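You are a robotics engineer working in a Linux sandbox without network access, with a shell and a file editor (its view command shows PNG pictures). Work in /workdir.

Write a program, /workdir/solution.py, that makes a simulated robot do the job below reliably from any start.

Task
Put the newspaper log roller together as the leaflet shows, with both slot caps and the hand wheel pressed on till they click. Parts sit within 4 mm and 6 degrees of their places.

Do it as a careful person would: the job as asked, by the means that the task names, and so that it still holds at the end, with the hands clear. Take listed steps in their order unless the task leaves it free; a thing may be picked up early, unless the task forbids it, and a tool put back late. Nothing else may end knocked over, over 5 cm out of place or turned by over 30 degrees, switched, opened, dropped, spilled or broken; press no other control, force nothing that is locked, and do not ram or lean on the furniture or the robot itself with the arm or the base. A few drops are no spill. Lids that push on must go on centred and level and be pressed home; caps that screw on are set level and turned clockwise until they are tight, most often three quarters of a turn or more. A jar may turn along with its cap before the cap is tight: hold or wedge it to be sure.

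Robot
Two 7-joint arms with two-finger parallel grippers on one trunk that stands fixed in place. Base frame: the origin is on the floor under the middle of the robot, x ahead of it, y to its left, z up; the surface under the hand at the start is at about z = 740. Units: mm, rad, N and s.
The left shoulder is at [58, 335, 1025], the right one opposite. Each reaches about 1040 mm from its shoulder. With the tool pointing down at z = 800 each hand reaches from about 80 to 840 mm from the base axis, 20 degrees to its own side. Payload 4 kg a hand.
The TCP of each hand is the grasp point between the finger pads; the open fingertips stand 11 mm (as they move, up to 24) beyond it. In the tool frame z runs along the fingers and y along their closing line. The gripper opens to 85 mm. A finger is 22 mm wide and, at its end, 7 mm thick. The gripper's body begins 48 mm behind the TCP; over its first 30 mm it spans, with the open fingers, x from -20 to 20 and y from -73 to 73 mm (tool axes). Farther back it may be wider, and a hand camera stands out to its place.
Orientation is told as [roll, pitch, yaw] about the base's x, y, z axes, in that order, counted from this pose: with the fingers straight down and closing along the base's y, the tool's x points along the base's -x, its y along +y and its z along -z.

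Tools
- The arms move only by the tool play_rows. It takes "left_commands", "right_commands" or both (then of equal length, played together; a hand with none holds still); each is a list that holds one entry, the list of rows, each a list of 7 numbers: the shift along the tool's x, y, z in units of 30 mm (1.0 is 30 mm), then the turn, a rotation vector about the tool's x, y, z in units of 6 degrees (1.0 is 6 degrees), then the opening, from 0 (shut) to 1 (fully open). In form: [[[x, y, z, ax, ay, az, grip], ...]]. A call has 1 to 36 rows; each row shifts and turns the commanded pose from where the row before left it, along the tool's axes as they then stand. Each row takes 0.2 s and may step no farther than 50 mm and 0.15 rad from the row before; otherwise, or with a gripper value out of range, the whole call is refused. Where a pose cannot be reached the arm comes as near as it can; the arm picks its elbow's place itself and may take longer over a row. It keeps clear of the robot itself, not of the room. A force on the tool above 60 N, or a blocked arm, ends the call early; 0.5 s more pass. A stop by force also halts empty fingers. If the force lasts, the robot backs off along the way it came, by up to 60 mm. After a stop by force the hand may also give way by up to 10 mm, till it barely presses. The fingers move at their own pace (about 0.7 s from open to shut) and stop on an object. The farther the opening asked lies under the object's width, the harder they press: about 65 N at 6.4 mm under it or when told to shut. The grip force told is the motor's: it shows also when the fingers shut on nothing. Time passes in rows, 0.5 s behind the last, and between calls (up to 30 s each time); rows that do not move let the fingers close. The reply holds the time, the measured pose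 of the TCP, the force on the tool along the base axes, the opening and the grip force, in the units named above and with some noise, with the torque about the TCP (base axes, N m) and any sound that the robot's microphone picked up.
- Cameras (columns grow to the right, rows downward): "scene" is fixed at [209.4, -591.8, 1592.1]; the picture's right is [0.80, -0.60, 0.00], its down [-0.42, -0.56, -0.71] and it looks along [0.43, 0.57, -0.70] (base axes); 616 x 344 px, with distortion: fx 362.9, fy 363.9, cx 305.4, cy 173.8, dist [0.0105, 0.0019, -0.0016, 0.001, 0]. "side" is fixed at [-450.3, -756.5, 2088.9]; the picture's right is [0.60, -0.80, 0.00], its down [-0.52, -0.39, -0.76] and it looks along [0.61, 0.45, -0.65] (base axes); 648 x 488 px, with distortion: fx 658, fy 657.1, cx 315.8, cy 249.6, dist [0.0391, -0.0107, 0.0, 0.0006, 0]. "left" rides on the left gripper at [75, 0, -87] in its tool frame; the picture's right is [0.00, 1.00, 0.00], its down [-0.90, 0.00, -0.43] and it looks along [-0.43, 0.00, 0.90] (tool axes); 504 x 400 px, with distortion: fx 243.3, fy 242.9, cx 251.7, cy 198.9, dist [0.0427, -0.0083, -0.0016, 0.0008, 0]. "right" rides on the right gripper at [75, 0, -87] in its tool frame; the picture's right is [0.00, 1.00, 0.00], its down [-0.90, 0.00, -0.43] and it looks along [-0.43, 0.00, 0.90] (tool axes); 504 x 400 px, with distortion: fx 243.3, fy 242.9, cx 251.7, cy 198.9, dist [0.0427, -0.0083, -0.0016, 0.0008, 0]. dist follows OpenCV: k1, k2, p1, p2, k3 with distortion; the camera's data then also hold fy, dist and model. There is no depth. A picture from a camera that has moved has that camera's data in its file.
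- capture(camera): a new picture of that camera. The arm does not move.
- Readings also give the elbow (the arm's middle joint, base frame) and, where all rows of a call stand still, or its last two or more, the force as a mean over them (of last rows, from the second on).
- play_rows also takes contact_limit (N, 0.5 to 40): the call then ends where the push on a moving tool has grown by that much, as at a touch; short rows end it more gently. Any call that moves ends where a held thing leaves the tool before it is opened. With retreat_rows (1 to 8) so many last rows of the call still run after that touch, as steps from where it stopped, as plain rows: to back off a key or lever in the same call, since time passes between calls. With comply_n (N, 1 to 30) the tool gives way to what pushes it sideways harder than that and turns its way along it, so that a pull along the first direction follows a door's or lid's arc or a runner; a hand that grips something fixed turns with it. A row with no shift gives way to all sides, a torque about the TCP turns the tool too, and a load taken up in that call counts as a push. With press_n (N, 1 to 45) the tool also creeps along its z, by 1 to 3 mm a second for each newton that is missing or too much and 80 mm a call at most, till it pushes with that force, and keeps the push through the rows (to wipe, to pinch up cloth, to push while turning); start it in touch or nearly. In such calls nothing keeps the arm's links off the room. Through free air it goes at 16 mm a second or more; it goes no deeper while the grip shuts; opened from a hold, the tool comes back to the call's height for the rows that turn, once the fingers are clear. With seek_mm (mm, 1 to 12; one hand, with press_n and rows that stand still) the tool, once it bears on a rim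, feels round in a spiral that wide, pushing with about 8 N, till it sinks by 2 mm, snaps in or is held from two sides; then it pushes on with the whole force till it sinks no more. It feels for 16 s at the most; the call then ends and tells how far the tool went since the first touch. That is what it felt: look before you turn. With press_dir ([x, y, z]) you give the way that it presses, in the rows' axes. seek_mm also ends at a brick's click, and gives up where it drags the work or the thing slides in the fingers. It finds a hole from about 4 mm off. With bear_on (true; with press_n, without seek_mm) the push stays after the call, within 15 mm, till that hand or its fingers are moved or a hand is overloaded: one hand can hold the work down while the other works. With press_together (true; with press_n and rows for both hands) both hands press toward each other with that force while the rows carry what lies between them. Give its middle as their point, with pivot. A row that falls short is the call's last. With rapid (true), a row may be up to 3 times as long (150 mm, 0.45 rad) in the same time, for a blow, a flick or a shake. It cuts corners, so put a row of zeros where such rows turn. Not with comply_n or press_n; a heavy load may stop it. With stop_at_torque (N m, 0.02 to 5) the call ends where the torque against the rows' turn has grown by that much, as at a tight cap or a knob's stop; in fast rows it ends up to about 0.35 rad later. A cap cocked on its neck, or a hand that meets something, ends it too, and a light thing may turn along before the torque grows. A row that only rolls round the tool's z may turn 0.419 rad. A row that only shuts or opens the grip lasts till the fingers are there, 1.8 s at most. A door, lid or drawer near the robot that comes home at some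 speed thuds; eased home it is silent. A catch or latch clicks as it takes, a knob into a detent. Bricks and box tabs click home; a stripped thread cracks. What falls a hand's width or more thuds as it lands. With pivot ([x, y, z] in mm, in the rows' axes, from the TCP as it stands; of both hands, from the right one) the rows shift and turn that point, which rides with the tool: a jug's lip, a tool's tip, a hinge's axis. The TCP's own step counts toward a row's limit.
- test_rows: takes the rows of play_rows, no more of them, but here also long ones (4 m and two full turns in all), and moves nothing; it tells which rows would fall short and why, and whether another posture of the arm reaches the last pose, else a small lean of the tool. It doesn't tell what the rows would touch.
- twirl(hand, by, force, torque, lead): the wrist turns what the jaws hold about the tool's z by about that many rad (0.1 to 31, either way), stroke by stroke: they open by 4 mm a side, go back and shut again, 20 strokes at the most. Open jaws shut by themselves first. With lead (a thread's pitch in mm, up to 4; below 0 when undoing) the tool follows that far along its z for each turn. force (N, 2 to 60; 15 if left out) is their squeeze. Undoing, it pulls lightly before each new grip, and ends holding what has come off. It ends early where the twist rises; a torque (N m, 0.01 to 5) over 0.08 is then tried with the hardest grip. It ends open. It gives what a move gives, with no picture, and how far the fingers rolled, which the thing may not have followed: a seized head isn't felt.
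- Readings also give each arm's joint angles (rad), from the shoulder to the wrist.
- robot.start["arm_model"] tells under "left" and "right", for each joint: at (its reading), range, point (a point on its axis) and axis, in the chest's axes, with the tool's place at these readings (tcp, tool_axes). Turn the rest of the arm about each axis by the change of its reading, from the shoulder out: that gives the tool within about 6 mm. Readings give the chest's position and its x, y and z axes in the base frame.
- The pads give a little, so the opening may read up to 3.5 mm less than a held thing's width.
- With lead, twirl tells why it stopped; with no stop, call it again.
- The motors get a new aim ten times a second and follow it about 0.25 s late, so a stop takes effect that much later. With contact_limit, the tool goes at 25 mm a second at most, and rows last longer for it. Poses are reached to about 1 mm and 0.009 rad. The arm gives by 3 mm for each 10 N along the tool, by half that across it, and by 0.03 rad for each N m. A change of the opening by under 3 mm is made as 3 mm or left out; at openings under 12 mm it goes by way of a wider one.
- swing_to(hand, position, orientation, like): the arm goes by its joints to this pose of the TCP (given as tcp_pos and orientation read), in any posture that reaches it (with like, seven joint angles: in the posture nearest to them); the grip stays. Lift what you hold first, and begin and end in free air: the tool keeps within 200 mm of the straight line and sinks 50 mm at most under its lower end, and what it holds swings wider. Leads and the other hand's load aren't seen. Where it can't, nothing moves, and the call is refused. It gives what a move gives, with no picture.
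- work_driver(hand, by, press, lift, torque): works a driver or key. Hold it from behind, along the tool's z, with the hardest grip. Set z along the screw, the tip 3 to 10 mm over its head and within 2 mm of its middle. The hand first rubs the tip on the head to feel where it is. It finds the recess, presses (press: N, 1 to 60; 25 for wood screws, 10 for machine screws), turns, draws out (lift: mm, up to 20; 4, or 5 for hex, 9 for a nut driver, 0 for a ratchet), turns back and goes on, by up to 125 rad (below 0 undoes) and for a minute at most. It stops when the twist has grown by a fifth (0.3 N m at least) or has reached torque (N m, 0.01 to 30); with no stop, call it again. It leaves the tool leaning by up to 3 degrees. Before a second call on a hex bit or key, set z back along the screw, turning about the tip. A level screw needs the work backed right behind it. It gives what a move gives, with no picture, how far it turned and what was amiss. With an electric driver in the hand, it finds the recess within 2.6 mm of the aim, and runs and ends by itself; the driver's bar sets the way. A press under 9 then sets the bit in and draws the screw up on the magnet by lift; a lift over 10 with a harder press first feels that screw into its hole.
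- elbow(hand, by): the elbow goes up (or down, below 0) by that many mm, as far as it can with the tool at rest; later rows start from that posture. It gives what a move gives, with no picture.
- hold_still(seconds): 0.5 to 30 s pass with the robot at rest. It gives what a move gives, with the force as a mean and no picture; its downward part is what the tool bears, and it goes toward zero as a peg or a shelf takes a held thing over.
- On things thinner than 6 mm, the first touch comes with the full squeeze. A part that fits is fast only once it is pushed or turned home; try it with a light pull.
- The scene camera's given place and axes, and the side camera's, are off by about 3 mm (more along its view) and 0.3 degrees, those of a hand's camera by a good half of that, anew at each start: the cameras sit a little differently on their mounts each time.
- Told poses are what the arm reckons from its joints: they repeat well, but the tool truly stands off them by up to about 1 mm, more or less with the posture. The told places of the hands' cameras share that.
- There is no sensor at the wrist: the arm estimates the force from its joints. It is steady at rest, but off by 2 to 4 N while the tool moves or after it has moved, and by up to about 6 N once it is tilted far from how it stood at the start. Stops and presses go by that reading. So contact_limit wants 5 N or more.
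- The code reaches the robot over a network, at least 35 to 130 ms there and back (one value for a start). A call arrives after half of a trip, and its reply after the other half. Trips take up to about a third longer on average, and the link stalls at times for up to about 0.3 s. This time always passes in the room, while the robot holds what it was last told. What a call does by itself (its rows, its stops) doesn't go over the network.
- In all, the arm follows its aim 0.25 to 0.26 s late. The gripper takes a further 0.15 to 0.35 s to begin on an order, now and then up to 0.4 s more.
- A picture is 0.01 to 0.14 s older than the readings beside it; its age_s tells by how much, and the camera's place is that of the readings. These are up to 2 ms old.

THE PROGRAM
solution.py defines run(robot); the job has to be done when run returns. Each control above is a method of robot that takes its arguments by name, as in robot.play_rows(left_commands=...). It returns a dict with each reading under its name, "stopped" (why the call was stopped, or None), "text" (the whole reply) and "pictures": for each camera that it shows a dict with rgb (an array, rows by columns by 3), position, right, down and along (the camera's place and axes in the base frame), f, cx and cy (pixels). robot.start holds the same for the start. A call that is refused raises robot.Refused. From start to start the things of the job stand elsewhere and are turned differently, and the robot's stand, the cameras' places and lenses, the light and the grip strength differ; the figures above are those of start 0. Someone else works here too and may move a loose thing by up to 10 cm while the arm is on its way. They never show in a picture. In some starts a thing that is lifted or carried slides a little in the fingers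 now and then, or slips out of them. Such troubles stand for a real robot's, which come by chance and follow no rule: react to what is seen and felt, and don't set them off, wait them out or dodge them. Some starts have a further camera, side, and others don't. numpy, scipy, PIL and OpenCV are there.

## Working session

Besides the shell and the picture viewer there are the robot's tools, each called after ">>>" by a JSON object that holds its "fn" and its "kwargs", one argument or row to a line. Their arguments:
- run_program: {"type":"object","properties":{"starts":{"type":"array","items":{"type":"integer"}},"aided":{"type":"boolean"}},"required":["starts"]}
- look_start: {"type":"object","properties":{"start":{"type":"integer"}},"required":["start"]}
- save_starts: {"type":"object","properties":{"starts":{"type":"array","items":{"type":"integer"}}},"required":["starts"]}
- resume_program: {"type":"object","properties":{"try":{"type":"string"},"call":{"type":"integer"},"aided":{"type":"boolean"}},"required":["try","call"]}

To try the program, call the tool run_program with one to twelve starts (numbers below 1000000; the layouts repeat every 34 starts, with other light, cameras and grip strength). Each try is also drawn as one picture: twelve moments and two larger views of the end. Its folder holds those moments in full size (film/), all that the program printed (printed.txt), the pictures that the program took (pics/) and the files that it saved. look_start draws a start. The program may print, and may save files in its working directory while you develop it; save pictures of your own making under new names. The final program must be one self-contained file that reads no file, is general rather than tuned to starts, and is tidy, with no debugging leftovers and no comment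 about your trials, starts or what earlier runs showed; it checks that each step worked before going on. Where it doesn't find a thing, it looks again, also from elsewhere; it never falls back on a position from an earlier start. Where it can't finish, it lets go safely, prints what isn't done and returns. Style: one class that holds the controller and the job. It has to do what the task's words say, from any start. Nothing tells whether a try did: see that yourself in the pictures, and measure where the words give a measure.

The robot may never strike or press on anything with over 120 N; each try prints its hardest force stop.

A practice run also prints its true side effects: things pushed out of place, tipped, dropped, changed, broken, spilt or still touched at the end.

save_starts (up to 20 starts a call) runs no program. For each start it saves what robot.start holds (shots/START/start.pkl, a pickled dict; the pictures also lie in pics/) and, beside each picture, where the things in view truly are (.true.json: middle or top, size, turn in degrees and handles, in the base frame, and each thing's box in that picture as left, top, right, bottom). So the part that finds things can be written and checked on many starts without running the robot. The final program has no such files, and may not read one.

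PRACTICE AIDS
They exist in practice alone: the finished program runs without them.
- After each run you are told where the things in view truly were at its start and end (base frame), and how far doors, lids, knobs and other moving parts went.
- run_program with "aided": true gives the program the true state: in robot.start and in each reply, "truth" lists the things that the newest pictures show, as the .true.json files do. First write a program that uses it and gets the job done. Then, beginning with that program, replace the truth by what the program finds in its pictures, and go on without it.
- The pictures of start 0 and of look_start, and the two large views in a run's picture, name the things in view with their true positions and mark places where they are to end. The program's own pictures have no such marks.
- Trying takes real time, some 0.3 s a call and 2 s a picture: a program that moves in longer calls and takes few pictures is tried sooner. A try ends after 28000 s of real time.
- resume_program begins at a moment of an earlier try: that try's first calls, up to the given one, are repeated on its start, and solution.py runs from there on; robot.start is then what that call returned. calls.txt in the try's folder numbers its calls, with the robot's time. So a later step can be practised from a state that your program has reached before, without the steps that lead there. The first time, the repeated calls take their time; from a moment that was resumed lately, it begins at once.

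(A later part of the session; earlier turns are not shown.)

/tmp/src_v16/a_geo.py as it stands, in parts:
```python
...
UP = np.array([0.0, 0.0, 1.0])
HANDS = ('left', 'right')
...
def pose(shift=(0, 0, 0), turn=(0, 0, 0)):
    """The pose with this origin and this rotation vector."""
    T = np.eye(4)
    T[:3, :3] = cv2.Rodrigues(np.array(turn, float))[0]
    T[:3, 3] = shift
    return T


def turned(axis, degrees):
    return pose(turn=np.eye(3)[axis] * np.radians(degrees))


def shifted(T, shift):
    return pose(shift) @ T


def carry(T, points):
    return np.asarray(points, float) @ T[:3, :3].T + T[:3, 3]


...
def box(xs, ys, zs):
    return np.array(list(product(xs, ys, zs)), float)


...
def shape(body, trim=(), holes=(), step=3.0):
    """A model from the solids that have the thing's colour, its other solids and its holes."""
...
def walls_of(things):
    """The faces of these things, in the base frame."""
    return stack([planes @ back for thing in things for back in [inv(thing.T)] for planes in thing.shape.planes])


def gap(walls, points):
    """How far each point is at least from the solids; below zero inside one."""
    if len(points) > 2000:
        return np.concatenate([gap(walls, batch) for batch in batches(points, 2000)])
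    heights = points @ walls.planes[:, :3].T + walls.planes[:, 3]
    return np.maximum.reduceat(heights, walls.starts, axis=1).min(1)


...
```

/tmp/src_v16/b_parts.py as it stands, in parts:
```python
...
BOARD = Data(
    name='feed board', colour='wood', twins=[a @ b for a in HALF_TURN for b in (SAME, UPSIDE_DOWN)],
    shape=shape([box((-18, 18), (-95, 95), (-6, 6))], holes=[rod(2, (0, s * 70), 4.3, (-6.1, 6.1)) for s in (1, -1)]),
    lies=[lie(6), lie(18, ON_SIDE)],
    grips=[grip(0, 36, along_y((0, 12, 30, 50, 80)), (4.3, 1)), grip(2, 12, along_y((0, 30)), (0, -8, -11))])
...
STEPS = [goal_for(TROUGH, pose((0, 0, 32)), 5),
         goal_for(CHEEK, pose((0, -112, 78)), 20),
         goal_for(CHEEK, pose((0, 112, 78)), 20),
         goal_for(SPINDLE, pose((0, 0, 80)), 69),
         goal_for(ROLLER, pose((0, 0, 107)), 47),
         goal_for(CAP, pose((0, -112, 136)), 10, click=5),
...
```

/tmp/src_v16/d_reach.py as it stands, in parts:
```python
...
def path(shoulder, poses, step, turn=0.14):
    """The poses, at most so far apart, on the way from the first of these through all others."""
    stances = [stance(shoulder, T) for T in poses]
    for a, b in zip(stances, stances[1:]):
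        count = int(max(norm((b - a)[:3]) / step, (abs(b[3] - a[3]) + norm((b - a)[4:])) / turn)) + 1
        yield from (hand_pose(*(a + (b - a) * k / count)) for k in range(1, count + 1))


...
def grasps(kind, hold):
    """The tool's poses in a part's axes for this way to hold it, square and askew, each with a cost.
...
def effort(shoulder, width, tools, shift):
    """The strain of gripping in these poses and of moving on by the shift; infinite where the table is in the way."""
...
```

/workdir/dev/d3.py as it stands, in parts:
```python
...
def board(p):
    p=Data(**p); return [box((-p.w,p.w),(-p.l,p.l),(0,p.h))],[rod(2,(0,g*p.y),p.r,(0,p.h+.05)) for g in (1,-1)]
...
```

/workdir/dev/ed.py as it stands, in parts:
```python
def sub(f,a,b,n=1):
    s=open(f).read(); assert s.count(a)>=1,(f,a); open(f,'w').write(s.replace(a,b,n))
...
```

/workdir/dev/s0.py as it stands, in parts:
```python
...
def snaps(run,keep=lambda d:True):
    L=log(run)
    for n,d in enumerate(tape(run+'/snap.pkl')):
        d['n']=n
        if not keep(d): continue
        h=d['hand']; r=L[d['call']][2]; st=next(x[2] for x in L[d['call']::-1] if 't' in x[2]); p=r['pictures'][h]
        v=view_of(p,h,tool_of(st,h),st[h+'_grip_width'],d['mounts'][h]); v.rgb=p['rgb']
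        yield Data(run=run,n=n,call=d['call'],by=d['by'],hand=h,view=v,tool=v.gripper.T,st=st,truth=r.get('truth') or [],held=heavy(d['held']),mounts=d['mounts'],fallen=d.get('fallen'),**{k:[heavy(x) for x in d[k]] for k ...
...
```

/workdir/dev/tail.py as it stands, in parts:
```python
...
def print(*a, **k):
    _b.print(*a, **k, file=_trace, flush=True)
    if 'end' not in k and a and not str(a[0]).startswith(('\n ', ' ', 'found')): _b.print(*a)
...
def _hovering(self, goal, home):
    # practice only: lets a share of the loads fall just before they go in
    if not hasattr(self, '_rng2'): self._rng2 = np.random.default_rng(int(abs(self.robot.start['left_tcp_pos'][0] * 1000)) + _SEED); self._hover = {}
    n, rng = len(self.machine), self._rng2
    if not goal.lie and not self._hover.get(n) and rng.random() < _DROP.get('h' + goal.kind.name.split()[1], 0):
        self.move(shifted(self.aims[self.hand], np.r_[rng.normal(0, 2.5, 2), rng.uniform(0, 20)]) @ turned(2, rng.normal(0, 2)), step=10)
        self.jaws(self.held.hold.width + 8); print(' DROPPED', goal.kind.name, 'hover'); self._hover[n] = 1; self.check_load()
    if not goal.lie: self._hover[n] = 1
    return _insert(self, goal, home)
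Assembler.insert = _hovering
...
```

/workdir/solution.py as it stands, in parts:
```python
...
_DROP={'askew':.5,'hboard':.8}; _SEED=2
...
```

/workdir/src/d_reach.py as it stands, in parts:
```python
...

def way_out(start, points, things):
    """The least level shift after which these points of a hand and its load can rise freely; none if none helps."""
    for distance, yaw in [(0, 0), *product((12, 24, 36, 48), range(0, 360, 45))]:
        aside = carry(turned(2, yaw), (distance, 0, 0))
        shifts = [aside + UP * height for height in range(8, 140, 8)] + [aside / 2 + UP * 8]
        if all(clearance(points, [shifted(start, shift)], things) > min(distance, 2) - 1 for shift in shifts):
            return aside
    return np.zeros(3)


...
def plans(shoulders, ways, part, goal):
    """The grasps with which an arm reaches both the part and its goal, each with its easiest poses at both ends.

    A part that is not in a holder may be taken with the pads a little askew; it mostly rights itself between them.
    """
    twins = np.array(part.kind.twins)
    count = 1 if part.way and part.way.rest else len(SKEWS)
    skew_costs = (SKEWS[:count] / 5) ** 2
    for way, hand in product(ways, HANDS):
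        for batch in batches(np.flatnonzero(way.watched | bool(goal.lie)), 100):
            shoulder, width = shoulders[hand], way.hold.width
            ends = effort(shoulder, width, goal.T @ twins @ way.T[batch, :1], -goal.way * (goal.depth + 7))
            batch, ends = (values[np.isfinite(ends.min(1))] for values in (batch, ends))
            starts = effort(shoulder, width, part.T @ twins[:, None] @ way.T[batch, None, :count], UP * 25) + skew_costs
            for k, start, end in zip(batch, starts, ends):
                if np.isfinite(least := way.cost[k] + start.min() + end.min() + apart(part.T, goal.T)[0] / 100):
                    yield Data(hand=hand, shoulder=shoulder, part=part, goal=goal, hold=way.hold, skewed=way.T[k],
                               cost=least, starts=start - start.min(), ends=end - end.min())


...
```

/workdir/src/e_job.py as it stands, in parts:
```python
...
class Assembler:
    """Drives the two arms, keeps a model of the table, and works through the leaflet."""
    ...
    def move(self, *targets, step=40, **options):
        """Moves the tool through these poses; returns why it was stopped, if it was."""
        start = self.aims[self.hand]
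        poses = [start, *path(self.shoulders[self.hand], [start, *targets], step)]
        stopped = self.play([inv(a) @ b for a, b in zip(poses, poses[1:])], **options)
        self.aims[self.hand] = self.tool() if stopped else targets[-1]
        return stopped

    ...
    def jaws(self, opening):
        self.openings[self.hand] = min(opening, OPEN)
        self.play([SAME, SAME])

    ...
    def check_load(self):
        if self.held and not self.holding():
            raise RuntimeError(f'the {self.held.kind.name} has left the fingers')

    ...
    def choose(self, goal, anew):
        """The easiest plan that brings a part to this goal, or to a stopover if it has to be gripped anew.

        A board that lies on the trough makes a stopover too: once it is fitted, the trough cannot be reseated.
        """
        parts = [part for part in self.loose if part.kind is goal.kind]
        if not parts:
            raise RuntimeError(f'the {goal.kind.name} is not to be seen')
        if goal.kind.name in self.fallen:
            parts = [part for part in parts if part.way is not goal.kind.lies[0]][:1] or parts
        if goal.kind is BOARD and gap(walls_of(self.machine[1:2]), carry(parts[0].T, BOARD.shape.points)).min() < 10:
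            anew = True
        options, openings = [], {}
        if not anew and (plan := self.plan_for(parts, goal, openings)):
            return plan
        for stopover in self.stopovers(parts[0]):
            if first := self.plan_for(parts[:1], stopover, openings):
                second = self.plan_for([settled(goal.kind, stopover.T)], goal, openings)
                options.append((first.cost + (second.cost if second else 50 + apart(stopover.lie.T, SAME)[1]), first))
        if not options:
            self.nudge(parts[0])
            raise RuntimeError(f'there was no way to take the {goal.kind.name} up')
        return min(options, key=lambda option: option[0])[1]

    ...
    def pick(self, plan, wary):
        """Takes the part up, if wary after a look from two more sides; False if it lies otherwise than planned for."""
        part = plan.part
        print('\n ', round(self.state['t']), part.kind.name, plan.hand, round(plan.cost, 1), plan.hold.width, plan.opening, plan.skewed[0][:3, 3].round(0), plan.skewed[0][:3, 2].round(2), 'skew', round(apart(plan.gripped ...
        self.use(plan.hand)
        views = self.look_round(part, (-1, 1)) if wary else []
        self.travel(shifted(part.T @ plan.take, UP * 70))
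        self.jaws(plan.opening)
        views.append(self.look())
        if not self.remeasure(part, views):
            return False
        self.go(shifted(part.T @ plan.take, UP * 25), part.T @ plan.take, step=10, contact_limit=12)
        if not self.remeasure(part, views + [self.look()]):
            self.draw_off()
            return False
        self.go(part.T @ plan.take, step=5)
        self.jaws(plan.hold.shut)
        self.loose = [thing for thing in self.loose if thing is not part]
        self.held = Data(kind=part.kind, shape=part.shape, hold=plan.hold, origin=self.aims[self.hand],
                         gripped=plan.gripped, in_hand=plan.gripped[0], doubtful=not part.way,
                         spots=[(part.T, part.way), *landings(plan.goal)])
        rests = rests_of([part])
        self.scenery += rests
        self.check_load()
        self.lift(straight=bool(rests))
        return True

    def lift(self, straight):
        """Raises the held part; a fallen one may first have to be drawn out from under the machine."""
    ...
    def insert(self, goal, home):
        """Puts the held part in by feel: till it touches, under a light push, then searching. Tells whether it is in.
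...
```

```bash
cd /workdir; cat src/a_geo.py src/b_parts.py
```

```text
"""Puts the newspaper log roller together as its leaflet shows.

Every thing is a few convex solids. The hand cameras find it by its colour and
outline and measure it by its edges. A grasp is chosen that suits both the
place where a part lies and the place where it belongs; over that place the
part is measured again in the fingers, and then it is lowered by feel.
Units are mm, rad and N; a pose is a 4 x 4 matrix in the robot's base frame.
"""
from contextlib import suppress
from functools import lru_cache
from itertools import cycle, product
from types import SimpleNamespace as Data

import cv2
import numpy as np
from numpy.linalg import inv, norm
from scipy.spatial import ConvexHull
from scipy.spatial.transform import Rotation

TABLE = 740.0
TABLE_AREA = ((250, 1000), (-720, 720))
UP = np.array([0.0, 0.0, 1.0])
HANDS = ('left', 'right')


# Poses and solids

def pose(shift=(0, 0, 0), turn=(0, 0, 0)):
    """The pose with this origin and this rotation vector."""
    T = np.eye(4)
    T[:3, :3] = cv2.Rodrigues(np.array(turn, float))[0]
    T[:3, 3] = shift
    return T


def turned(axis, degrees):
    return pose(turn=np.eye(3)[axis] * np.radians(degrees))


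def shifted(T, shift):
    return pose(shift) @ T


def carry(T, points):
    return np.asarray(points, float) @ T[:3, :3].T + T[:3, 3]


def turn_of(T):
    return Rotation.from_matrix(T[:3, :3]).as_rotvec()


def apart(A, B):
    """The distance and the angle in degrees between two poses."""
    return norm(A[:3, 3] - B[:3, 3]), np.degrees(norm(turn_of(inv(A) @ B)))


def batches(items, size):
    return [items[first:first + size] for first in range(0, len(items), size)]


def box(xs, ys, zs):
    return np.array(list(product(xs, ys, zs)), float)


def rod(axis, centre, radius, ends, sides=24):
    angles = np.arange(sides) * 2 * np.pi / sides
    radius /= np.sqrt(np.cos(np.pi / sides))
    ring = centre + radius * np.c_[np.cos(angles), np.sin(angles)]
    return np.vstack([np.insert(ring, axis, end, axis=1) for end in ends])


def rim(outer, inner, zs, y=0):
    """Four walls round a rectangle, given by its outer and inner half sizes."""
    return ([box((-outer[0], outer[0]), (y + s * inner[1], y + s * outer[1]), zs) for s in (1, -1)]
            + [box((s * inner[0], s * outer[0]), (y - inner[1], y + inner[1]), zs) for s in (1, -1)])


def faces(solid):
    planes = ConvexHull(solid).equations
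    return planes[np.unique(planes.round(5), axis=0, return_index=True)[1]]


def edge_samples(solid, step):
    """Rows of: a point on an edge, the edge's direction, both faces' normals, a weight."""
    hull = ConvexHull(solid)
    rows = []
    for face, neighbours in enumerate(hull.neighbors):
        for k, other in enumerate(neighbours):
            first, second = hull.equations[face, :3], hull.equations[other, :3]
            if other > face and first @ second < 0.99999:
                a, b = solid[np.delete(hull.simplices[face], k)]
                length = norm(b - a)
                count = max(1, int(length / step))
                rows += [[*(a + (i + 0.5) / count * (b - a)), *((b - a) / length), *first, *second,
                          min(1, length / step)] for i in range(count)]
    return np.array(rows)


def shape(body, trim=(), holes=(), step=3.0):
    """A model from the solids that have the thing's colour, its other solids and its holes."""
    solids = [*body, *trim]
    planes = [faces(solid) for solid in solids]
    rows = [edge_samples(hole, step) for hole in holes]
    for solid, own in zip(solids, planes):
        edges = edge_samples(solid, step)
        for other in planes:
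            if other is not own:
                edges = edges[(edges[:, :3] @ other[:, :3].T + other[:, 3]).max(1) > 0.01]
        rows.append(edges)
    rows = np.vstack(rows)
    corners = np.vstack(body)
    low, high = corners.min(0), corners.max(0)
    inside = np.random.default_rng(0).uniform(low, high, (6000, 3))
    inside = inside[gap(stack(planes[:len(body)]), inside) < -0.5][:150]
    centre = (low + high) / 2
    return Data(body=body, solids=solids, planes=planes, walls=stack(planes), core=inside,
                points=rows[:, :3], along=rows[:, 3:6], normals=(rows[:, 6:9], rows[:, 9:12]),
                weight=rows[:, 12], smooth=(rows[:, 6:9] * rows[:, 9:12]).sum(1) > 0.85,
                extent=high - low, centre=centre, radius=norm(np.vstack(solids) - centre, axis=1).max())


def stack(planes):
    """The face planes of several convex solids, made ready for gap() and hidden()."""
    return Data(planes=np.vstack(planes), starts=np.cumsum([0] + [len(p) for p in planes[:-1]]))


def walls_of(things):
    """The faces of these things, in the base frame."""
    return stack([planes @ back for thing in things for back in [inv(thing.T)] for planes in thing.shape.planes])


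def gap(walls, points):
    """How far each point is at least from the solids; below zero inside one."""
    if len(points) > 2000:
        return np.concatenate([gap(walls, batch) for batch in batches(points, 2000)])
    heights = points @ walls.planes[:, :3].T + walls.planes[:, 3]
    return np.maximum.reduceat(heights, walls.starts, axis=1).min(1)


def hidden(walls, points, eye, grow):
    """Which points the solids, grown by so much, hide from the eye."""
    near = points @ walls.planes[:, :3].T + walls.planes[:, 3] - grow
    far = walls.planes[:, :3] @ eye + walls.planes[:, 3] - grow
    crossing = near / np.where(near == far, 1, near - far)
    enters = np.where(near > 0, np.where(far > 0, 2, crossing), 0)
    leaves = np.where((near <= 0) & (far > 0), crossing, 1)
    return (np.maximum.reduceat(enters, walls.starts, axis=1)
            < np.minimum.reduceat(leaves, walls.starts, axis=1)).any(1)


# The things of the job, each in the axes that it has on the finished machine:
# x away from the robot, y along the shafts to the left, z up.

def cheek_solids():
    def prong(*levels):
        return np.vstack([box((s * inner, s * outer), (-6, 6), (z,)) for inner, outer, z in levels])
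    solids = [box((-6.3, 6.3), (-6, 6), (-60, -4))]
    for s in (1, -1):
        solids += [prong((6.3, 35, -60), (6.3, 35, -4), (6.3, 19.7, 25)),
                   prong((6.3, 19.7, 25), (6.3, 19.7, 57), (7.7, 19.7, 60))]
    return solids


def base_shape():
    trim = rim((32, 95), (29, 92), (18, 23))
    for s in (1, -1):
        trim += rim((39.3, 10.3), (35.5, 6.5), (18, 38), s * 112)
        trim += [rod(2, (-60, s * 70), 8, (18, 62)), rod(2, (-60, s * 70), 4, (62, 78))]
        trim += [rod(2, (x, s * 138), 7, (18, 19), 16) for x in (-72.5, 57.5)]
    return shape([box((-85, 70), (-150, 150), (0, 18))], trim, step=4)


def leaflet_shape():
    """The leaflet's stand, known by the two large pictures at the foot of its sheet."""
    sheet = pose((-96.5, 0, 0)) @ turned(1, -63)
    pictures = ([(16, -32), (16, -163), (86, -163), (86, -32)],
                [(48, 151), (16, 79), (39, 51), (71, 69), (95, 125)])
    body = [carry(sheet, [(*corner, z) for corner in outline for z in (0, -1.5)]) for outline in pictures]
    stand = np.vstack([box((-95.5, 96.5), (-210, 210), (0,)), box((39,), (-210, 210), (264,))])
    return shape(body, [stand], step=8)


def lie(height, turn=np.eye(4), rest=None):
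    """A way to lie: the height of the thing's middle, its attitude, and the rest under it."""
    rest = rest and Data(name='rest', colour='wood', shape=shape(rest, step=20))
    return Data(T=pose((0, 0, height)) @ turn, rest=rest)


def grip(axis, width, points, bites, squeeze=85):
    """A way to hold: the closing axis, where the pads meet it, and how far the tips go past, the best first."""
    return Data(axis=axis, width=width, points=points, bites=bites, shut=max(width - squeeze, 0))


def along_y(offsets, z=0):
    return [(0, y, z) for y in sorted({*offsets, *np.negative(offsets)})]


def trough_shape():
    def outline(x, y, z):
        return np.vstack([box((-x, x), (2.5 - y, y - 2.5), (z,)), box((2.5 - x, x - 2.5), (-y, y), (z,))])
    body = np.vstack([outline(26.8, 89.8, -14), outline(27.35, 90.3, 14)])
    return shape([body], holes=[box((-25, 25), (-88, 88), (-14, 14.1))])


def barrel(radius):
    return np.vstack([rod(1, (0, 0), radius, (-103.5, 103.5)), rod(1, (0, 0), radius - 1.5, (-105, 105))])


def shaft_rest(top):
    return [box((-26, 26), (-80, 80), (0, 8))] + [box((-21, 21), (s * 66, s * 80), (8, top)) for s in (1, -1)]


SAME = np.eye(4)
HALF_TURN = [SAME, turned(2, 180)]
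ROUND = [turned(1, 15 * k) for k in range(24)]
ON_SIDE, ON_FACE, ON_BACK, UPSIDE_DOWN = turned(1, 90), turned(0, -90), turned(0, 90), turned(1, 180)

BASE = Data(name='base', colour='wood', shape=base_shape(), lies=[lie(0)], twins=[SAME])
LEAFLET = Data(name='leaflet', colour='print', shape=leaflet_shape(), lies=[lie(0)], twins=[SAME])
TROUGH = Data(
    name='water trough', colour='blue', twins=HALF_TURN, shape=trough_shape(), lies=[lie(14)],
    grips=[grip(0, 55, along_y((0, 12, 35, 70), 5), (10, 5, 0, -2.5), squeeze=5)])
CHEEK = Data(
    name='side cheek', colour='green', twins=HALF_TURN, shape=shape(cheek_solids(), step=2),
    lies=[lie(68, rest=[box((-45, 45), (-22, 22), (0, 8)), box((-42, 42), (-13, 13), (8, 26))]),
          lie(60), lie(6, ON_BACK), lie(35, ON_SIDE)],
    grips=[grip(1, 12, [(0, 0, 45)], (14, 7)), grip(0, 70, [(0, 0, -16), (0, 0, -45)], (8, 3, 0, -3)),
           grip(0, 40, [(0, 0, 40)], (8, 3, 0, -3))])
SPINDLE = Data(
    name='winding spindle', colour='steel', twins=ROUND,
    shape=shape([barrel(11), rod(1, (0, 0), 6, (105, 121)), rod(1, (0, 0), 6, (-148.5, -105))],
                [rod(1, (0, 0), 9, (-134.7, -131.4))]),
    lies=[lie(19, rest=shaft_rest(19)), lie(11)],
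    grips=[grip(0, 22, along_y((0, 10, 20, 50, 90)), (8.5, 6, 3))])
ROLLER = Data(
    name='pressure roller', colour='dark', twins=[a @ b for a in HALF_TURN for b in ROUND],
    shape=shape([barrel(16)], [rod(1, (0, 0), 6, (s * 105, s * 121.8)) for s in (1, -1)]),
    lies=[lie(24, rest=shaft_rest(24)), lie(16)],
    grips=[grip(0, 32, along_y((0, 10, 20, 50, 90)), (12, 8, 4))])
CAP = Data(
    name='slot cap', colour='dark', twins=HALF_TURN,
    shape=shape([box((-23.2, 23.2), (-9.3, 9.3), (-7.9, 7.9))], step=2),
    lies=[lie(8), lie(9.5, ON_BACK), lie(8, UPSIDE_DOWN), lie(23.5, ON_SIDE)],
    grips=[grip(1, 19, [(0, 0, 0)], (5.5, 2, -1, -4)), grip(0, 47, [(0, 0, 0)], (5.5, 2, -1, -4))])
BOARD = Data(
    name='feed board', colour='wood', twins=[a @ b for a in HALF_TURN for b in (SAME, UPSIDE_DOWN)],
    shape=shape([box((-18, 18), (-95, 95), (-6, 6))], holes=[rod(2, (0, s * 70), 4.3, (-6.1, 6.1)) for s in (1, -1)]),
    lies=[lie(6), lie(18, ON_SIDE)],
    grips=[grip(0, 36, along_y((0, 12, 30, 50, 80)), (4.3, 1)), grip(2, 12, along_y((0, 30)), (0, -8, -11))])
WHEEL = Data(
    name='hand wheel', colour='yellow', twins=ROUND,
    shape=shape([rod(1, (0, 0), 26, (-16, 1), 32), rod(1, (0, 0), 12, (1, 16))],
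                holes=[rod(1, (0, 0), 7.5, (8, 16.1))]),
    lies=[lie(32, rest=[box((-35, 35), (-42, 28), (0, 8)), box((-25, 25), (-24, 8), (8, 18))]),
          lie(16, ON_BACK), lie(16, ON_FACE), lie(26)],
    grips=[grip(0, 52, [(0, -7.5, 0)], (11, 6, 2, -1))])

SHAFTS = (SPINDLE, ROLLER)
# A board that is held by its faces is set down aslant, and then falls flat.
ASLANT = lie(16.2, turned(1, 40))
COLLAR = box((-7, 0, 7), range(-137, -128), (0,))
JOURNAL = box((0,), (-145, -142, -139, -127, -124), (0,))


def goal_for(kind, T, depth=0, way=-UP, click=0, let_go=0, stand_off=0, nooks=(), lie=None):
    """Where a part is to go, the depth and way it goes in, and how far short of it the fingers open.

    For a part that is pressed on, click is how far the fingers may go past its place.
    Nooks are poses beside the place into which the part could fall; it waits stand_off before them.
    A goal with a lie is a stopover on the table.
    """
    return Data(kind=kind, T=T, depth=depth, way=np.array(way, float), click=click, let_go=let_go,
                stand_off=stand_off, nooks=nooks, lie=lie)


STEPS = [goal_for(TROUGH, pose((0, 0, 32)), 5),
         goal_for(CHEEK, pose((0, -112, 78)), 20),
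         goal_for(CHEEK, pose((0, 112, 78)), 20),
         goal_for(SPINDLE, pose((0, 0, 80)), 69),
         goal_for(ROLLER, pose((0, 0, 107)), 47),
         goal_for(CAP, pose((0, -112, 136)), 10, click=5),
         goal_for(CAP, pose((0, 112, 136)), 10, click=5),
         goal_for(BOARD, pose((-60, 0, 69)), 15, let_go=9, stand_off=12,
                  nooks=[pose((x, 0, -33)) @ ON_SIDE for x in (15, 20)]),
         goal_for(WHEEL, pose((0, -151, 80)), 14, way=(0, 1, 0), click=10)]


def landings(goal):
    """Where and how a part may lie that has left the fingers at this goal."""
    return [(goal.T @ nook, None) for nook in (SAME, *goal.nooks)]


def thing_at(kind, T, way=None, score=1):
    """A thing of this kind in this pose, and the way it lies on the table if it does."""
    return Data(kind=kind, shape=kind.shape, T=T, way=way, score=score, views=[])


def rests_of(things):
    """The holders and rests that these things lie on."""
    return [thing_at(thing.way.rest, thing.T @ inv(thing.way.T)) for thing in things if thing.way and thing.way.rest]


# The gripper, in the tool's axes

CAMERA = np.array([75.0, 0.0, -87.0])


def tip_reach(opening):
    """How far the fingertips stand beyond the TCP."""
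    return 11 + 53.9 * (np.sqrt(1 - ((opening / 2 - 5.1) / 57) ** 2) - 0.755)


@lru_cache(None)
def gripper_shape(opening):
    """What the gripper hides from its own camera."""
    tip, half = tip_reach(opening), opening / 2
    solids = [np.vstack([box((-20, 20), (-20, 20), (-53,)), box((-38, 38), (-34, 34), (-70, -160))])]
    for s in (1, -1):
        def slab(x, ys, zs):
            return box((-x, x), s * np.array(ys), zs)
        solids += [slab(11, (half, half + 6.5), (tip - 37.5, tip)),
                   np.vstack([slab(7, (half + 6, half + 11), (tip - 7,)),
                              slab(13, (half + 2, half + 13), (tip - 40, tip - 50))]),
                   np.vstack([slab(13, (half + 2, half + 13), (tip - 50,)), slab(20, (5, 22), (-80,))]),
                   np.vstack([slab(13, (half + 10, half + 27), (tip - 45,)), slab(13, (half + 31.5,), (tip - 50,)),
                              slab(13, (25, 60 + opening / 7), (-62 - opening / 5, -90))])]
    return Data(solids=solids, planes=[faces(solid) for solid in solids])


@lru_cache(None)
def hand_points(opening):
    """Points all over the gripper, its camera and the wrist, to keep them clear of things."""
    housing = [box((-59, 105), (-20, 20), (-78, -118)), box((0, 75), (-47, 47), (-135, -160)),
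               rod(2, (0, 0), 52, (-160, -360), 8)]
    return np.vstack([*(solids := gripper_shape(opening).solids + housing),
                      *(edge_samples(solid, 7 + 13 * (np.ptp(solid) > 200))[:, :3] for solid in solids)])


def pad_shape(opening):
    """The outline of the two finger pads, by which a hand camera is calibrated."""
    tip, sides = tip_reach(opening), np.array([0.1, 7.2]) + opening / 2
    pads = shape([np.vstack([box((-11, 11), s * sides, (tip - 37.5, tip - 3.5)), box((-7.5, 7.5), s * sides, (tip,))])
                  for s in (1, -1)], step=1.5)
    pads.smooth[:] = True
    pads.weight *= pads.points[:, 2] > tip - 36
    return pads
```

```bash
cd /workdir; ls runs | tail -30; cat dev/mkexp.py dev/exp.py dev/s0.py; grep -n "board\|TROUBLE" runs/050_start222/trace.txt | cut -c1-260
```

```text
046_start210
046_start211
046_start212
047_start1010
047_start1011
047_start1012
047_start1013
047_start1014
047_start1015
047_start1016
047_start1017
047_start1018
047_start1019
048_start1019
049_start207
049_start209
049_start211
049_start212
049_start213
049_start214
050_start215
050_start216
050_start217
050_start218
050_start219
050_start220
050_start221
050_start222
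050_start223
050_start224
import sys; sys.path.insert(0,'/workdir/dev')
from s0 import *
import pickle, base64
r,call=sys.argv[1],int(sys.argv[2])
import logs
d=None
f=open(r+'/snap.pkl','rb'); S=[]
while True:
    try: S.append(pickle.load(f))
    except EOFError: break
d=next(x for x in S if x['call']>call and x['by']=='survey'); h=[x for x in S if x['call']<=call+1][-1]['hand']
open('/tmp/exp1.py','w').write(f'''
import pickle as _p, base64 as _64
_D=_p.loads(_64.b64decode({base64.b64encode(pickle.dumps(d))!r}))
def _thing(t):
    K={{k.name:k for k in (BASE,LEAFLET,TROUGH,CHEEK,SPINDLE,ROLLER,CAP,BOARD,WHEEL)}}
    if 'rest' in t: return thing_at(K[t['rest']].lies[0].rest,t['T'])
    return thing_at(K[t['kind']],t['T'],None if t['way'] is None else K[t['kind']].lies[t['way']])
def _stock(self):
    self.machine,self.scenery,self.loose=([_thing(t) for t in _D[k]] for k in ('machine','scenery','loose'))
    self.mounts,self.fallen,self.hand=_D['mounts'],_D['fallen'],{h!r}
    self._skip=len(self.machine)-1
Assembler.take_stock=_stock
_fit=Assembler.fit_part
def _fit2(self,goal):
    if self._skip: self._skip-=1; return
    _fit(self,goal)
Assembler.fit_part=_fit2
_DROP={{}}; _SEED=0
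''')
print(h,d['call'],[(t.get('kind'),t['T'][:3,3].round()) for t in d['loose']])
import sys,glob
s=''.join(open(f).read() for f in sorted(glob.glob('/workdir/src/*.py')))
open('/workdir/solution.py','w').write(s+'\n'+open(sys.argv[1]).read()+open('/workdir/dev/tail.py').read())
# snapshots of a run, as objects
import sys,time,glob; sys.path.insert(0,'dev')
from logs import *
exec(''.join(open(f'src/{n}.py').read() for n in ('a_geo','b_parts','c_vision','d_reach','e_job')))
np.set_printoptions(suppress=True,precision=1,linewidth=200)
KINDS={k.name:k for k in (TROUGH,CHEEK,WHEEL,ROLLER,SPINDLE,BOARD,CAP,BASE,LEAFLET)}
def tool_of(st,h):
    T=pose(st[h+'_tcp_pos']); T[:3,:3]=Rotation.from_euler('xyz',st[h+'_orientation']).as_matrix(); return T@DOWN
def heavy(d):
    if d is None: return None
    if 'rest' in d: return thing_at(KINDS[d['rest']].lies[0].rest,d['T'])
    k=KINDS[d['kind']]
    if 'gripped' in d: return Data(kind=k,shape=k.shape,hold=k.grips[d['hold']],gripped=d['gripped'],in_hand=d['in_hand'])
    return thing_at(k,d['T'],None if d['way'] is None else k.lies[d['way']])
def snaps(run,keep=lambda d:True):
    L=log(run)
    for n,d in enumerate(tape(run+'/snap.pkl')):
        d['n']=n
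        if not keep(d): continue
        h=d['hand']; r=L[d['call']][2]; st=next(x[2] for x in L[d['call']::-1] if 't' in x[2]); p=r['pictures'][h]
        v=view_of(p,h,tool_of(st,h),st[h+'_grip_width'],d['mounts'][h]); v.rgb=p['rgb']
        yield Data(run=run,n=n,call=d['call'],by=d['by'],hand=h,view=v,tool=v.gripper.T,st=st,truth=r.get('truth') or [],held=heavy(d['held']),mounts=d['mounts'],fallen=d.get('fallen'),**{k:[heavy(x) for x in d[k]] for k in('machine','scenery','loose')})
def middle(kind,T): return carry(T,(0,-14,0) if kind is SPINDLE else (0,0,0))
def true_of(s,kind,T):
    c=[t for t in s.truth if t['name']==kind.name]
    return min(c,key=lambda t:norm(t['centre']-middle(kind,T))) if c else None
def true_base(s): 
    p=s.machine[0].T[:3,3]; return np.array([round((p[0]-640)/50)*50+640,round(p[1]/50)*50,740.])
def draw(v,things,s=2,others=None,gamma=.8,at=None,size=100):
    im=cv2.resize(v.rgb[...,::-1],None,fx=s,fy=s,interpolation=cv2.INTER_CUBIC); im=(255*(im/255)**gamma).astype(np.uint8)
    for t in things:
        P,_,_=edges_in_sight(v,t,things if others is None else others)
        if len(P):
            for u in project(v,P): cv2.circle(im,tuple(np.round(((u+.5)*s-.5)*16).astype(int)),12,(0,0,255),-1,cv2.LINE_AA,4)
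    if at is not None:
        x,y=(project(v,np.array([at],float))[0]*s).astype(int); r=size*s; im=np.pad(im,((r,r),(r,r),(0,0)))[max(y,0):max(y,0)+2*r,max(x,0):max(x,0)+2*r]
        im=np.pad(im,((0,2*r-im.shape[0]),(0,2*r-im.shape[1]),(0,0)))
    return np.ascontiguousarray(im)
def label(im,t): cv2.putText(im,t,(4,14),0,.45,(0,255,255),1); return im
def tile(ims,cols,out='view/a.png'):
    ims=list(ims)
    while len(ims)%cols: ims.append(ims[0]*0)
    cv2.imwrite(out,np.vstack([np.hstack(ims[i:i+cols]) for i in range(0,len(ims),cols)]))
def recalibrated(run,keep):
    """snapshots with the present calibration code applied"""
    S=list(snaps(run,lambda d:d['n']<10 or keep(d))); vs=[s.view for s in S[:10]]; old=S[-1].machine[0].T; base=thing_at(BASE,old,BASE.lies[0])
    fit([(v,base) for v in vs],[lying(base)],[],10); M=calibrate(vs,base)
    for s in S[10:]:
        s.view.T=s.view.T@inv(s.mounts[s.hand])@M[s.hand]; s.mounts=M
        for t,st in zip(s.machine,[Data(T=SAME)]+STEPS): t.T=base.T@st.T
    return S[10:]
1:found [('rough', [412.0, -48.0, 754.0], 0, 0.92), ('cheek', [610.0, 353.0, 808.0], 0, 0.84), ('cheek', [627.0, 304.0, 808.0], 0, 0.8), ('wheel', [549.0, -469.0, 772.0], 0, 0.76), ('oller', [635.0, -379.0, 764.0], 0, 0.75), ('indle', [638.0, -324.0, 759.0], 0
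67:  343 feed board right 4.8 36 62 [  0. -12. -22.] [0. 0. 1.] skew 0 
70:   load [-0.7 -0.5 -0.2] [0.2 0.  0. ] 1.0 drift [0.2 0.3 0.5] DROPPED feed board hover
71:the feed board has left the fingers; looking again
72: TROUBLE 380.7 None None 44.8 201
73:found [('wheel', [550.0, -469.0, 772.0], 0, 0.95), ('board', [581.0, -100.0, 819.0], None, 0.77)]
76:  483 feed board left 2.4 36 54 [  0. -12.  22.] [ 0. -0. -1.] skew 4 
78: TROUBLE 508.1 None None 36.4 251
80: TROUBLE 509.7 stopped in row 4 (left hand): the arm was blocked; the commanded pose is now the measured one None 36.4 252
82: TROUBLE 511.6 stopped in row 5 (left hand): the arm was blocked; the commanded pose is now the measured one None 36.0 253
84: TROUBLE 513.4 stopped in row 6 (left hand): the arm was blocked; the commanded pose is now the measured one None 36.4 254
85:the feed board has left the fingers; looking again
86: TROUBLE 515.5 stopped in row 6 (left hand): the held thing left the tool; the commanded pose is now the measured one None 0.0 255
87:found [('wheel', [550.0, -469.0, 772.0], 0, 0.91), ('board', [512.0, -14.0, 804.0], None, 0.77)]
90:  628 feed board right 2.6 36 62 [  0. -12. -22.] [0. 0. 1.] skew 0 
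```

```bash
cd /workdir; grep -n "board\|TROUBLE" runs/050_start224/trace.txt | cut -c1-260; cat runs/047_start1019/printed.txt | head -40; cat dev/ed.py
```

```text
1:found [('rough', [421.0, 116.0, 754.0], 0, 0.91), ('cheek', [817.0, 408.0, 808.0], 0, 0.81), ('cheek', [836.0, 457.0, 808.0], 0, 0.72), ('wheel', [561.0, -351.0, 772.0], 0, 0.78), ('oller', [585.0, -214.0, 764.0], 0, 0.8), ('indle', [575.0, -160.0, 759.0], 0
71:  360 feed board left 6.1 36 62 [  0. -12. -22.] [0. 0. 1.] skew 0 
74:   load [-0.5 -0.1  1.3] [0.  0.2 0.1] 0.94 drift [ 0.6 -0.2  0.3] DROPPED feed board hover
75:the feed board has left the fingers; looking again
76: TROUBLE 387.4 None None 44.2 203
77:found [('wheel', [561.0, -351.0, 772.0], 0, 0.87), ('board', [572.0, 49.0, 819.0], None, 0.74)]
80:  486 feed board left 1.7 36 62 [  0. -12. -22.] [0. 0. 1.] skew 0 
83: TROUBLE 499.9 None None 35.8 251
84:the feed board has left the fingers; looking again
85: TROUBLE 501.5 stopped in row 4 (left hand): the arm was blocked; the commanded pose is now the measured one None 0.0 252
86:found [('wheel', [561.0, -351.0, 772.0], 0, 0.85), ('board', [551.0, 44.0, 805.0], None, 0.76)]
89:  605 feed board left 1.8 36 62 [  0. -12. -22.] [0. 0. 1.] skew 0 
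the feed board has left the fingers; looking again
the feed board has left the fingers; looking again
the right hand did not arrive (None); looking again
the feed board has left the fingers; looking again
the right hand did not arrive (None); looking again
the feed board has left the fingers; looking again
the feed board has left the fingers; looking again
The log roller is put together.
def sub(f,a,b,n=1):
    s=open(f).read(); assert s.count(a)>=1,(f,a); open(f,'w').write(s.replace(a,b,n))
def between(f,a,b,new):
    s=open(f).read(); i=s.index(a); j=s.index(b,i) if b else len(s); open(f,'w').write(s[:i]+new+s[j:])
A,B,C,D,J=[f'/workdir/src/{n}.py' for n in('a_geo','b_parts','c_vision','d_reach','e_job')]
```

```bash
cd /workdir; cp -r src /tmp/src_v16 2>/dev/null; cat > /tmp/e1.py <<'EOF'
import sys; sys.path.insert(0,'/workdir/dev')
from ed import *
sub(B,"""JOURNAL = box((0,), (-145, -142, -139, -127, -124), (0,))
""","""JOURNAL = box((0,), (-145, -142, -139, -127, -124), (0,))
PINS = box((-60,), (-70, 70), range(62, 79, 2))
""")
sub(B,"way=way, score=score, views=[])","way=way, score=score, views=[], snag=None)")
sub(D,"""def way_out(start,""",'''def snag_of(board, base):
    """Where the base's pins pass through a board that has fallen onto them; None if they do not."""
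    pins = carry(base.T, PINS)
    through = pins[gap(walls_of([board]), pins) < -2]
    return through.mean(0) if len(through) else None


def way_out(start,''')
sub(D,"""            starts = effort(shoulder, width, part.T @ twins[:, None] @ way.T[batch, None, :count], UP * 25) + skew_costs
""","""            tools = part.T @ twins[:, None] @ way.T[batch, None, :count]
            starts = effort(shoulder, width, tools, UP * 25) + skew_costs
            if part.snag is not None:
                starts += np.maximum(norm(tools[..., :2, 3] - part.snag[:2], axis=-1) - 12, 0) / 2
""")
sub(D,"""it mostly rights itself between them.
""","""it mostly rights itself between them.
    One that hangs on a pin would jam unless it is taken close to that pin.
""")
sub(J,"""        if goal.kind is BOARD and gap(walls_of(self.machine[1:2]), carry(parts[0].T, BOARD.shape.points)).min() < 10:
            anew = True
""","""        if goal.kind is BOARD:
            board, (base, trough, *_) = parts[0], self.machine
            board.snag = snag_of(board, base)
            print('   snag', board.snag) #dbg
            anew |= board.snag is not None or gap(walls_of([trough]), carry(board.T, board.shape.points)).min() < 10
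""")
sub(J,"self.lift(straight=bool(rests))","self.lift(straight=bool(rests) or part.snag is not None)")
sub('/workdir/dev/tail.py',"""    if not goal.lie: self._hover[n] = 1
""","""    if goal.kind is BOARD and not goal.lie and not self._hover.get(n) and rng.random() < _DROP.get('pin', 0):
        s = rng.choice([-1, 1]); P = goal.T @ pose((0, s * 70, 0)); ang = -s * rng.choice([rng.uniform(1, 4), rng.uniform(4, 20), -rng.uniform(1, 4)])
        T = P @ turned(2, ang) @ inv(P) @ home
        self.move(shifted(T, UP * 22), step=5, contact_limit=8); self.move(shifted(T, UP * 12), step=3, contact_limit=8)
        self.jaws(self.held.hold.width + 8); print(' DROPPED on pin', s, round(ang, 1)); self._hover[n] = 1; self.check_load()
    if not goal.lie: self._hover[n] = 1
""")
EOF
python3 /tmp/e1.py
export OMP_NUM_THREADS=1 OPENBLAS_NUM_THREADS=1
cat > /tmp/t1.py <<'EOF'
import sys; sys.path.insert(0,'/workdir/dev')
from s0 import *
for run in ('runs/050_start222','runs/050_start224'):
    S=[s for s in snaps(run,lambda d:d['by']=='pick' and any(t.get('kind')=='feed board' and t['way'] is None for t in d['loose']))]
    seen=set()
    for s in S:
        b=next(t for t in s.loose if t.kind is BOARD)
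        key=tuple((b.T[:3,3]/8).round())
        if key in seen: continue
        seen.add(key)
        A=Assembler.__new__(Assembler); A.shoulders={hand: np.array([58, side * 335, 1025.0]) for hand, side in zip(HANDS, (1, -1))}
        A.grasps={step.kind.name: [grasps(step.kind, hold) for hold in step.kind.grips] for step in STEPS}
        A.machine,A.scenery,A.loose,A.fallen=s.machine,s.scenery,s.loose,s.fallen
        base=s.machine[0].T; step=STEPS[7]
        goal=Data(**{**vars(step), 'T': base @ step.T, 'way': base[:3, :3] @ step.way})
        t=time.time(); p=A.choose(goal,False)
        print(run,s.call,(inv(base)@b.T)[:3,3],(inv(base)@b.T)[:3,1]*57,p.hand,round(p.cost,1),(inv(base)@b.T@p.take)[:3,3],(b.T@p.take)[:3,2],p.opening,bool(p.goal.lie),round(time.time()-t,1))
EOF
python3 /tmp/t1.py
```

```text
   snag [579.7 -29.7 813. ]
runs/050_start222 245 [-58.2   0.1  78.6] [-1.4 56.8 -5. ] right 10.6 [-60.9  51.8  95.9] [ 0.1 -0.1 -1. ] 62 True 36.1
   snag [579.7 -29.7 809. ]
runs/050_start222 304 [-127.7   86.1   63.6] [-55.2  13.4  -4.8] right 4.2 [-51.6  68.4  88.8] [ 0.1 -0.1 -1. ] 54 True 9.7
   snag [579.8 -19.3 813. ]
runs/050_start224 245 [-67.5  -1.3  78.5] [-6.7 56.4  5.2] left 5.9 [-60.7 -80.4  92.8] [ 0.1  0.  -1. ] 54 True 24.0
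   snag [579.8 -19.3 811. ]
runs/050_start224 299 [-88.6  -6.8  64.8] [-23.8  51.6  -4.7] left 6.4 [-58.4 -76.2  92.7] [ 0.1 -0.1 -1. ] 54 True 12.9
```

```bash
cd /workdir; sed -i 's/along_y((0, 12, 30, 50, 80)), (4.3, 1))/along_y((0, 12, 30, 50, 68, 80)), (4.3, 1))/' src/b_parts.py; export OMP_NUM_THREADS=1 OPENBLAS_NUM_THREADS=1; python3 /tmp/t1.py; awk 'length>120' src/b_parts.py; python3 dev/build.py drop="{'pin':1}" seed=1; df -h /workdir | tail -1; du -sh runs
```

```text
   snag [579.7 -29.7 813. ]
runs/050_start222 245 [-58.2   0.1  78.6] [-1.4 56.8 -5. ] right 8.1 [-61.3  69.7  94.3] [ 0.1 -0.1 -1. ] 48 True 38.5
   snag [579.7 -29.7 809. ]
runs/050_start222 304 [-127.7   86.1   63.6] [-55.2  13.4  -4.8] right 3.8 [-63.2  71.2  87.7] [ 0.1 -0.1 -1. ] 62 True 9.9
   snag [579.8 -19.3 813. ]
runs/050_start224 245 [-67.5  -1.3  78.5] [-6.7 56.4  5.2] left 5.4 [-61.8 -70.8  93.8] [ 0.1  0.1 -1. ] 62 True 27.5
   snag [579.8 -19.3 811. ]
runs/050_start224 299 [-88.6  -6.8  64.8] [-23.8  51.6  -4.7] left 5.7 [-63.  -62.7  91.3] [ 0.1 -0.3 -1. ] 48 True 15.3
/dev/vda        252G   18G   64G  22% /
14G	runs
```

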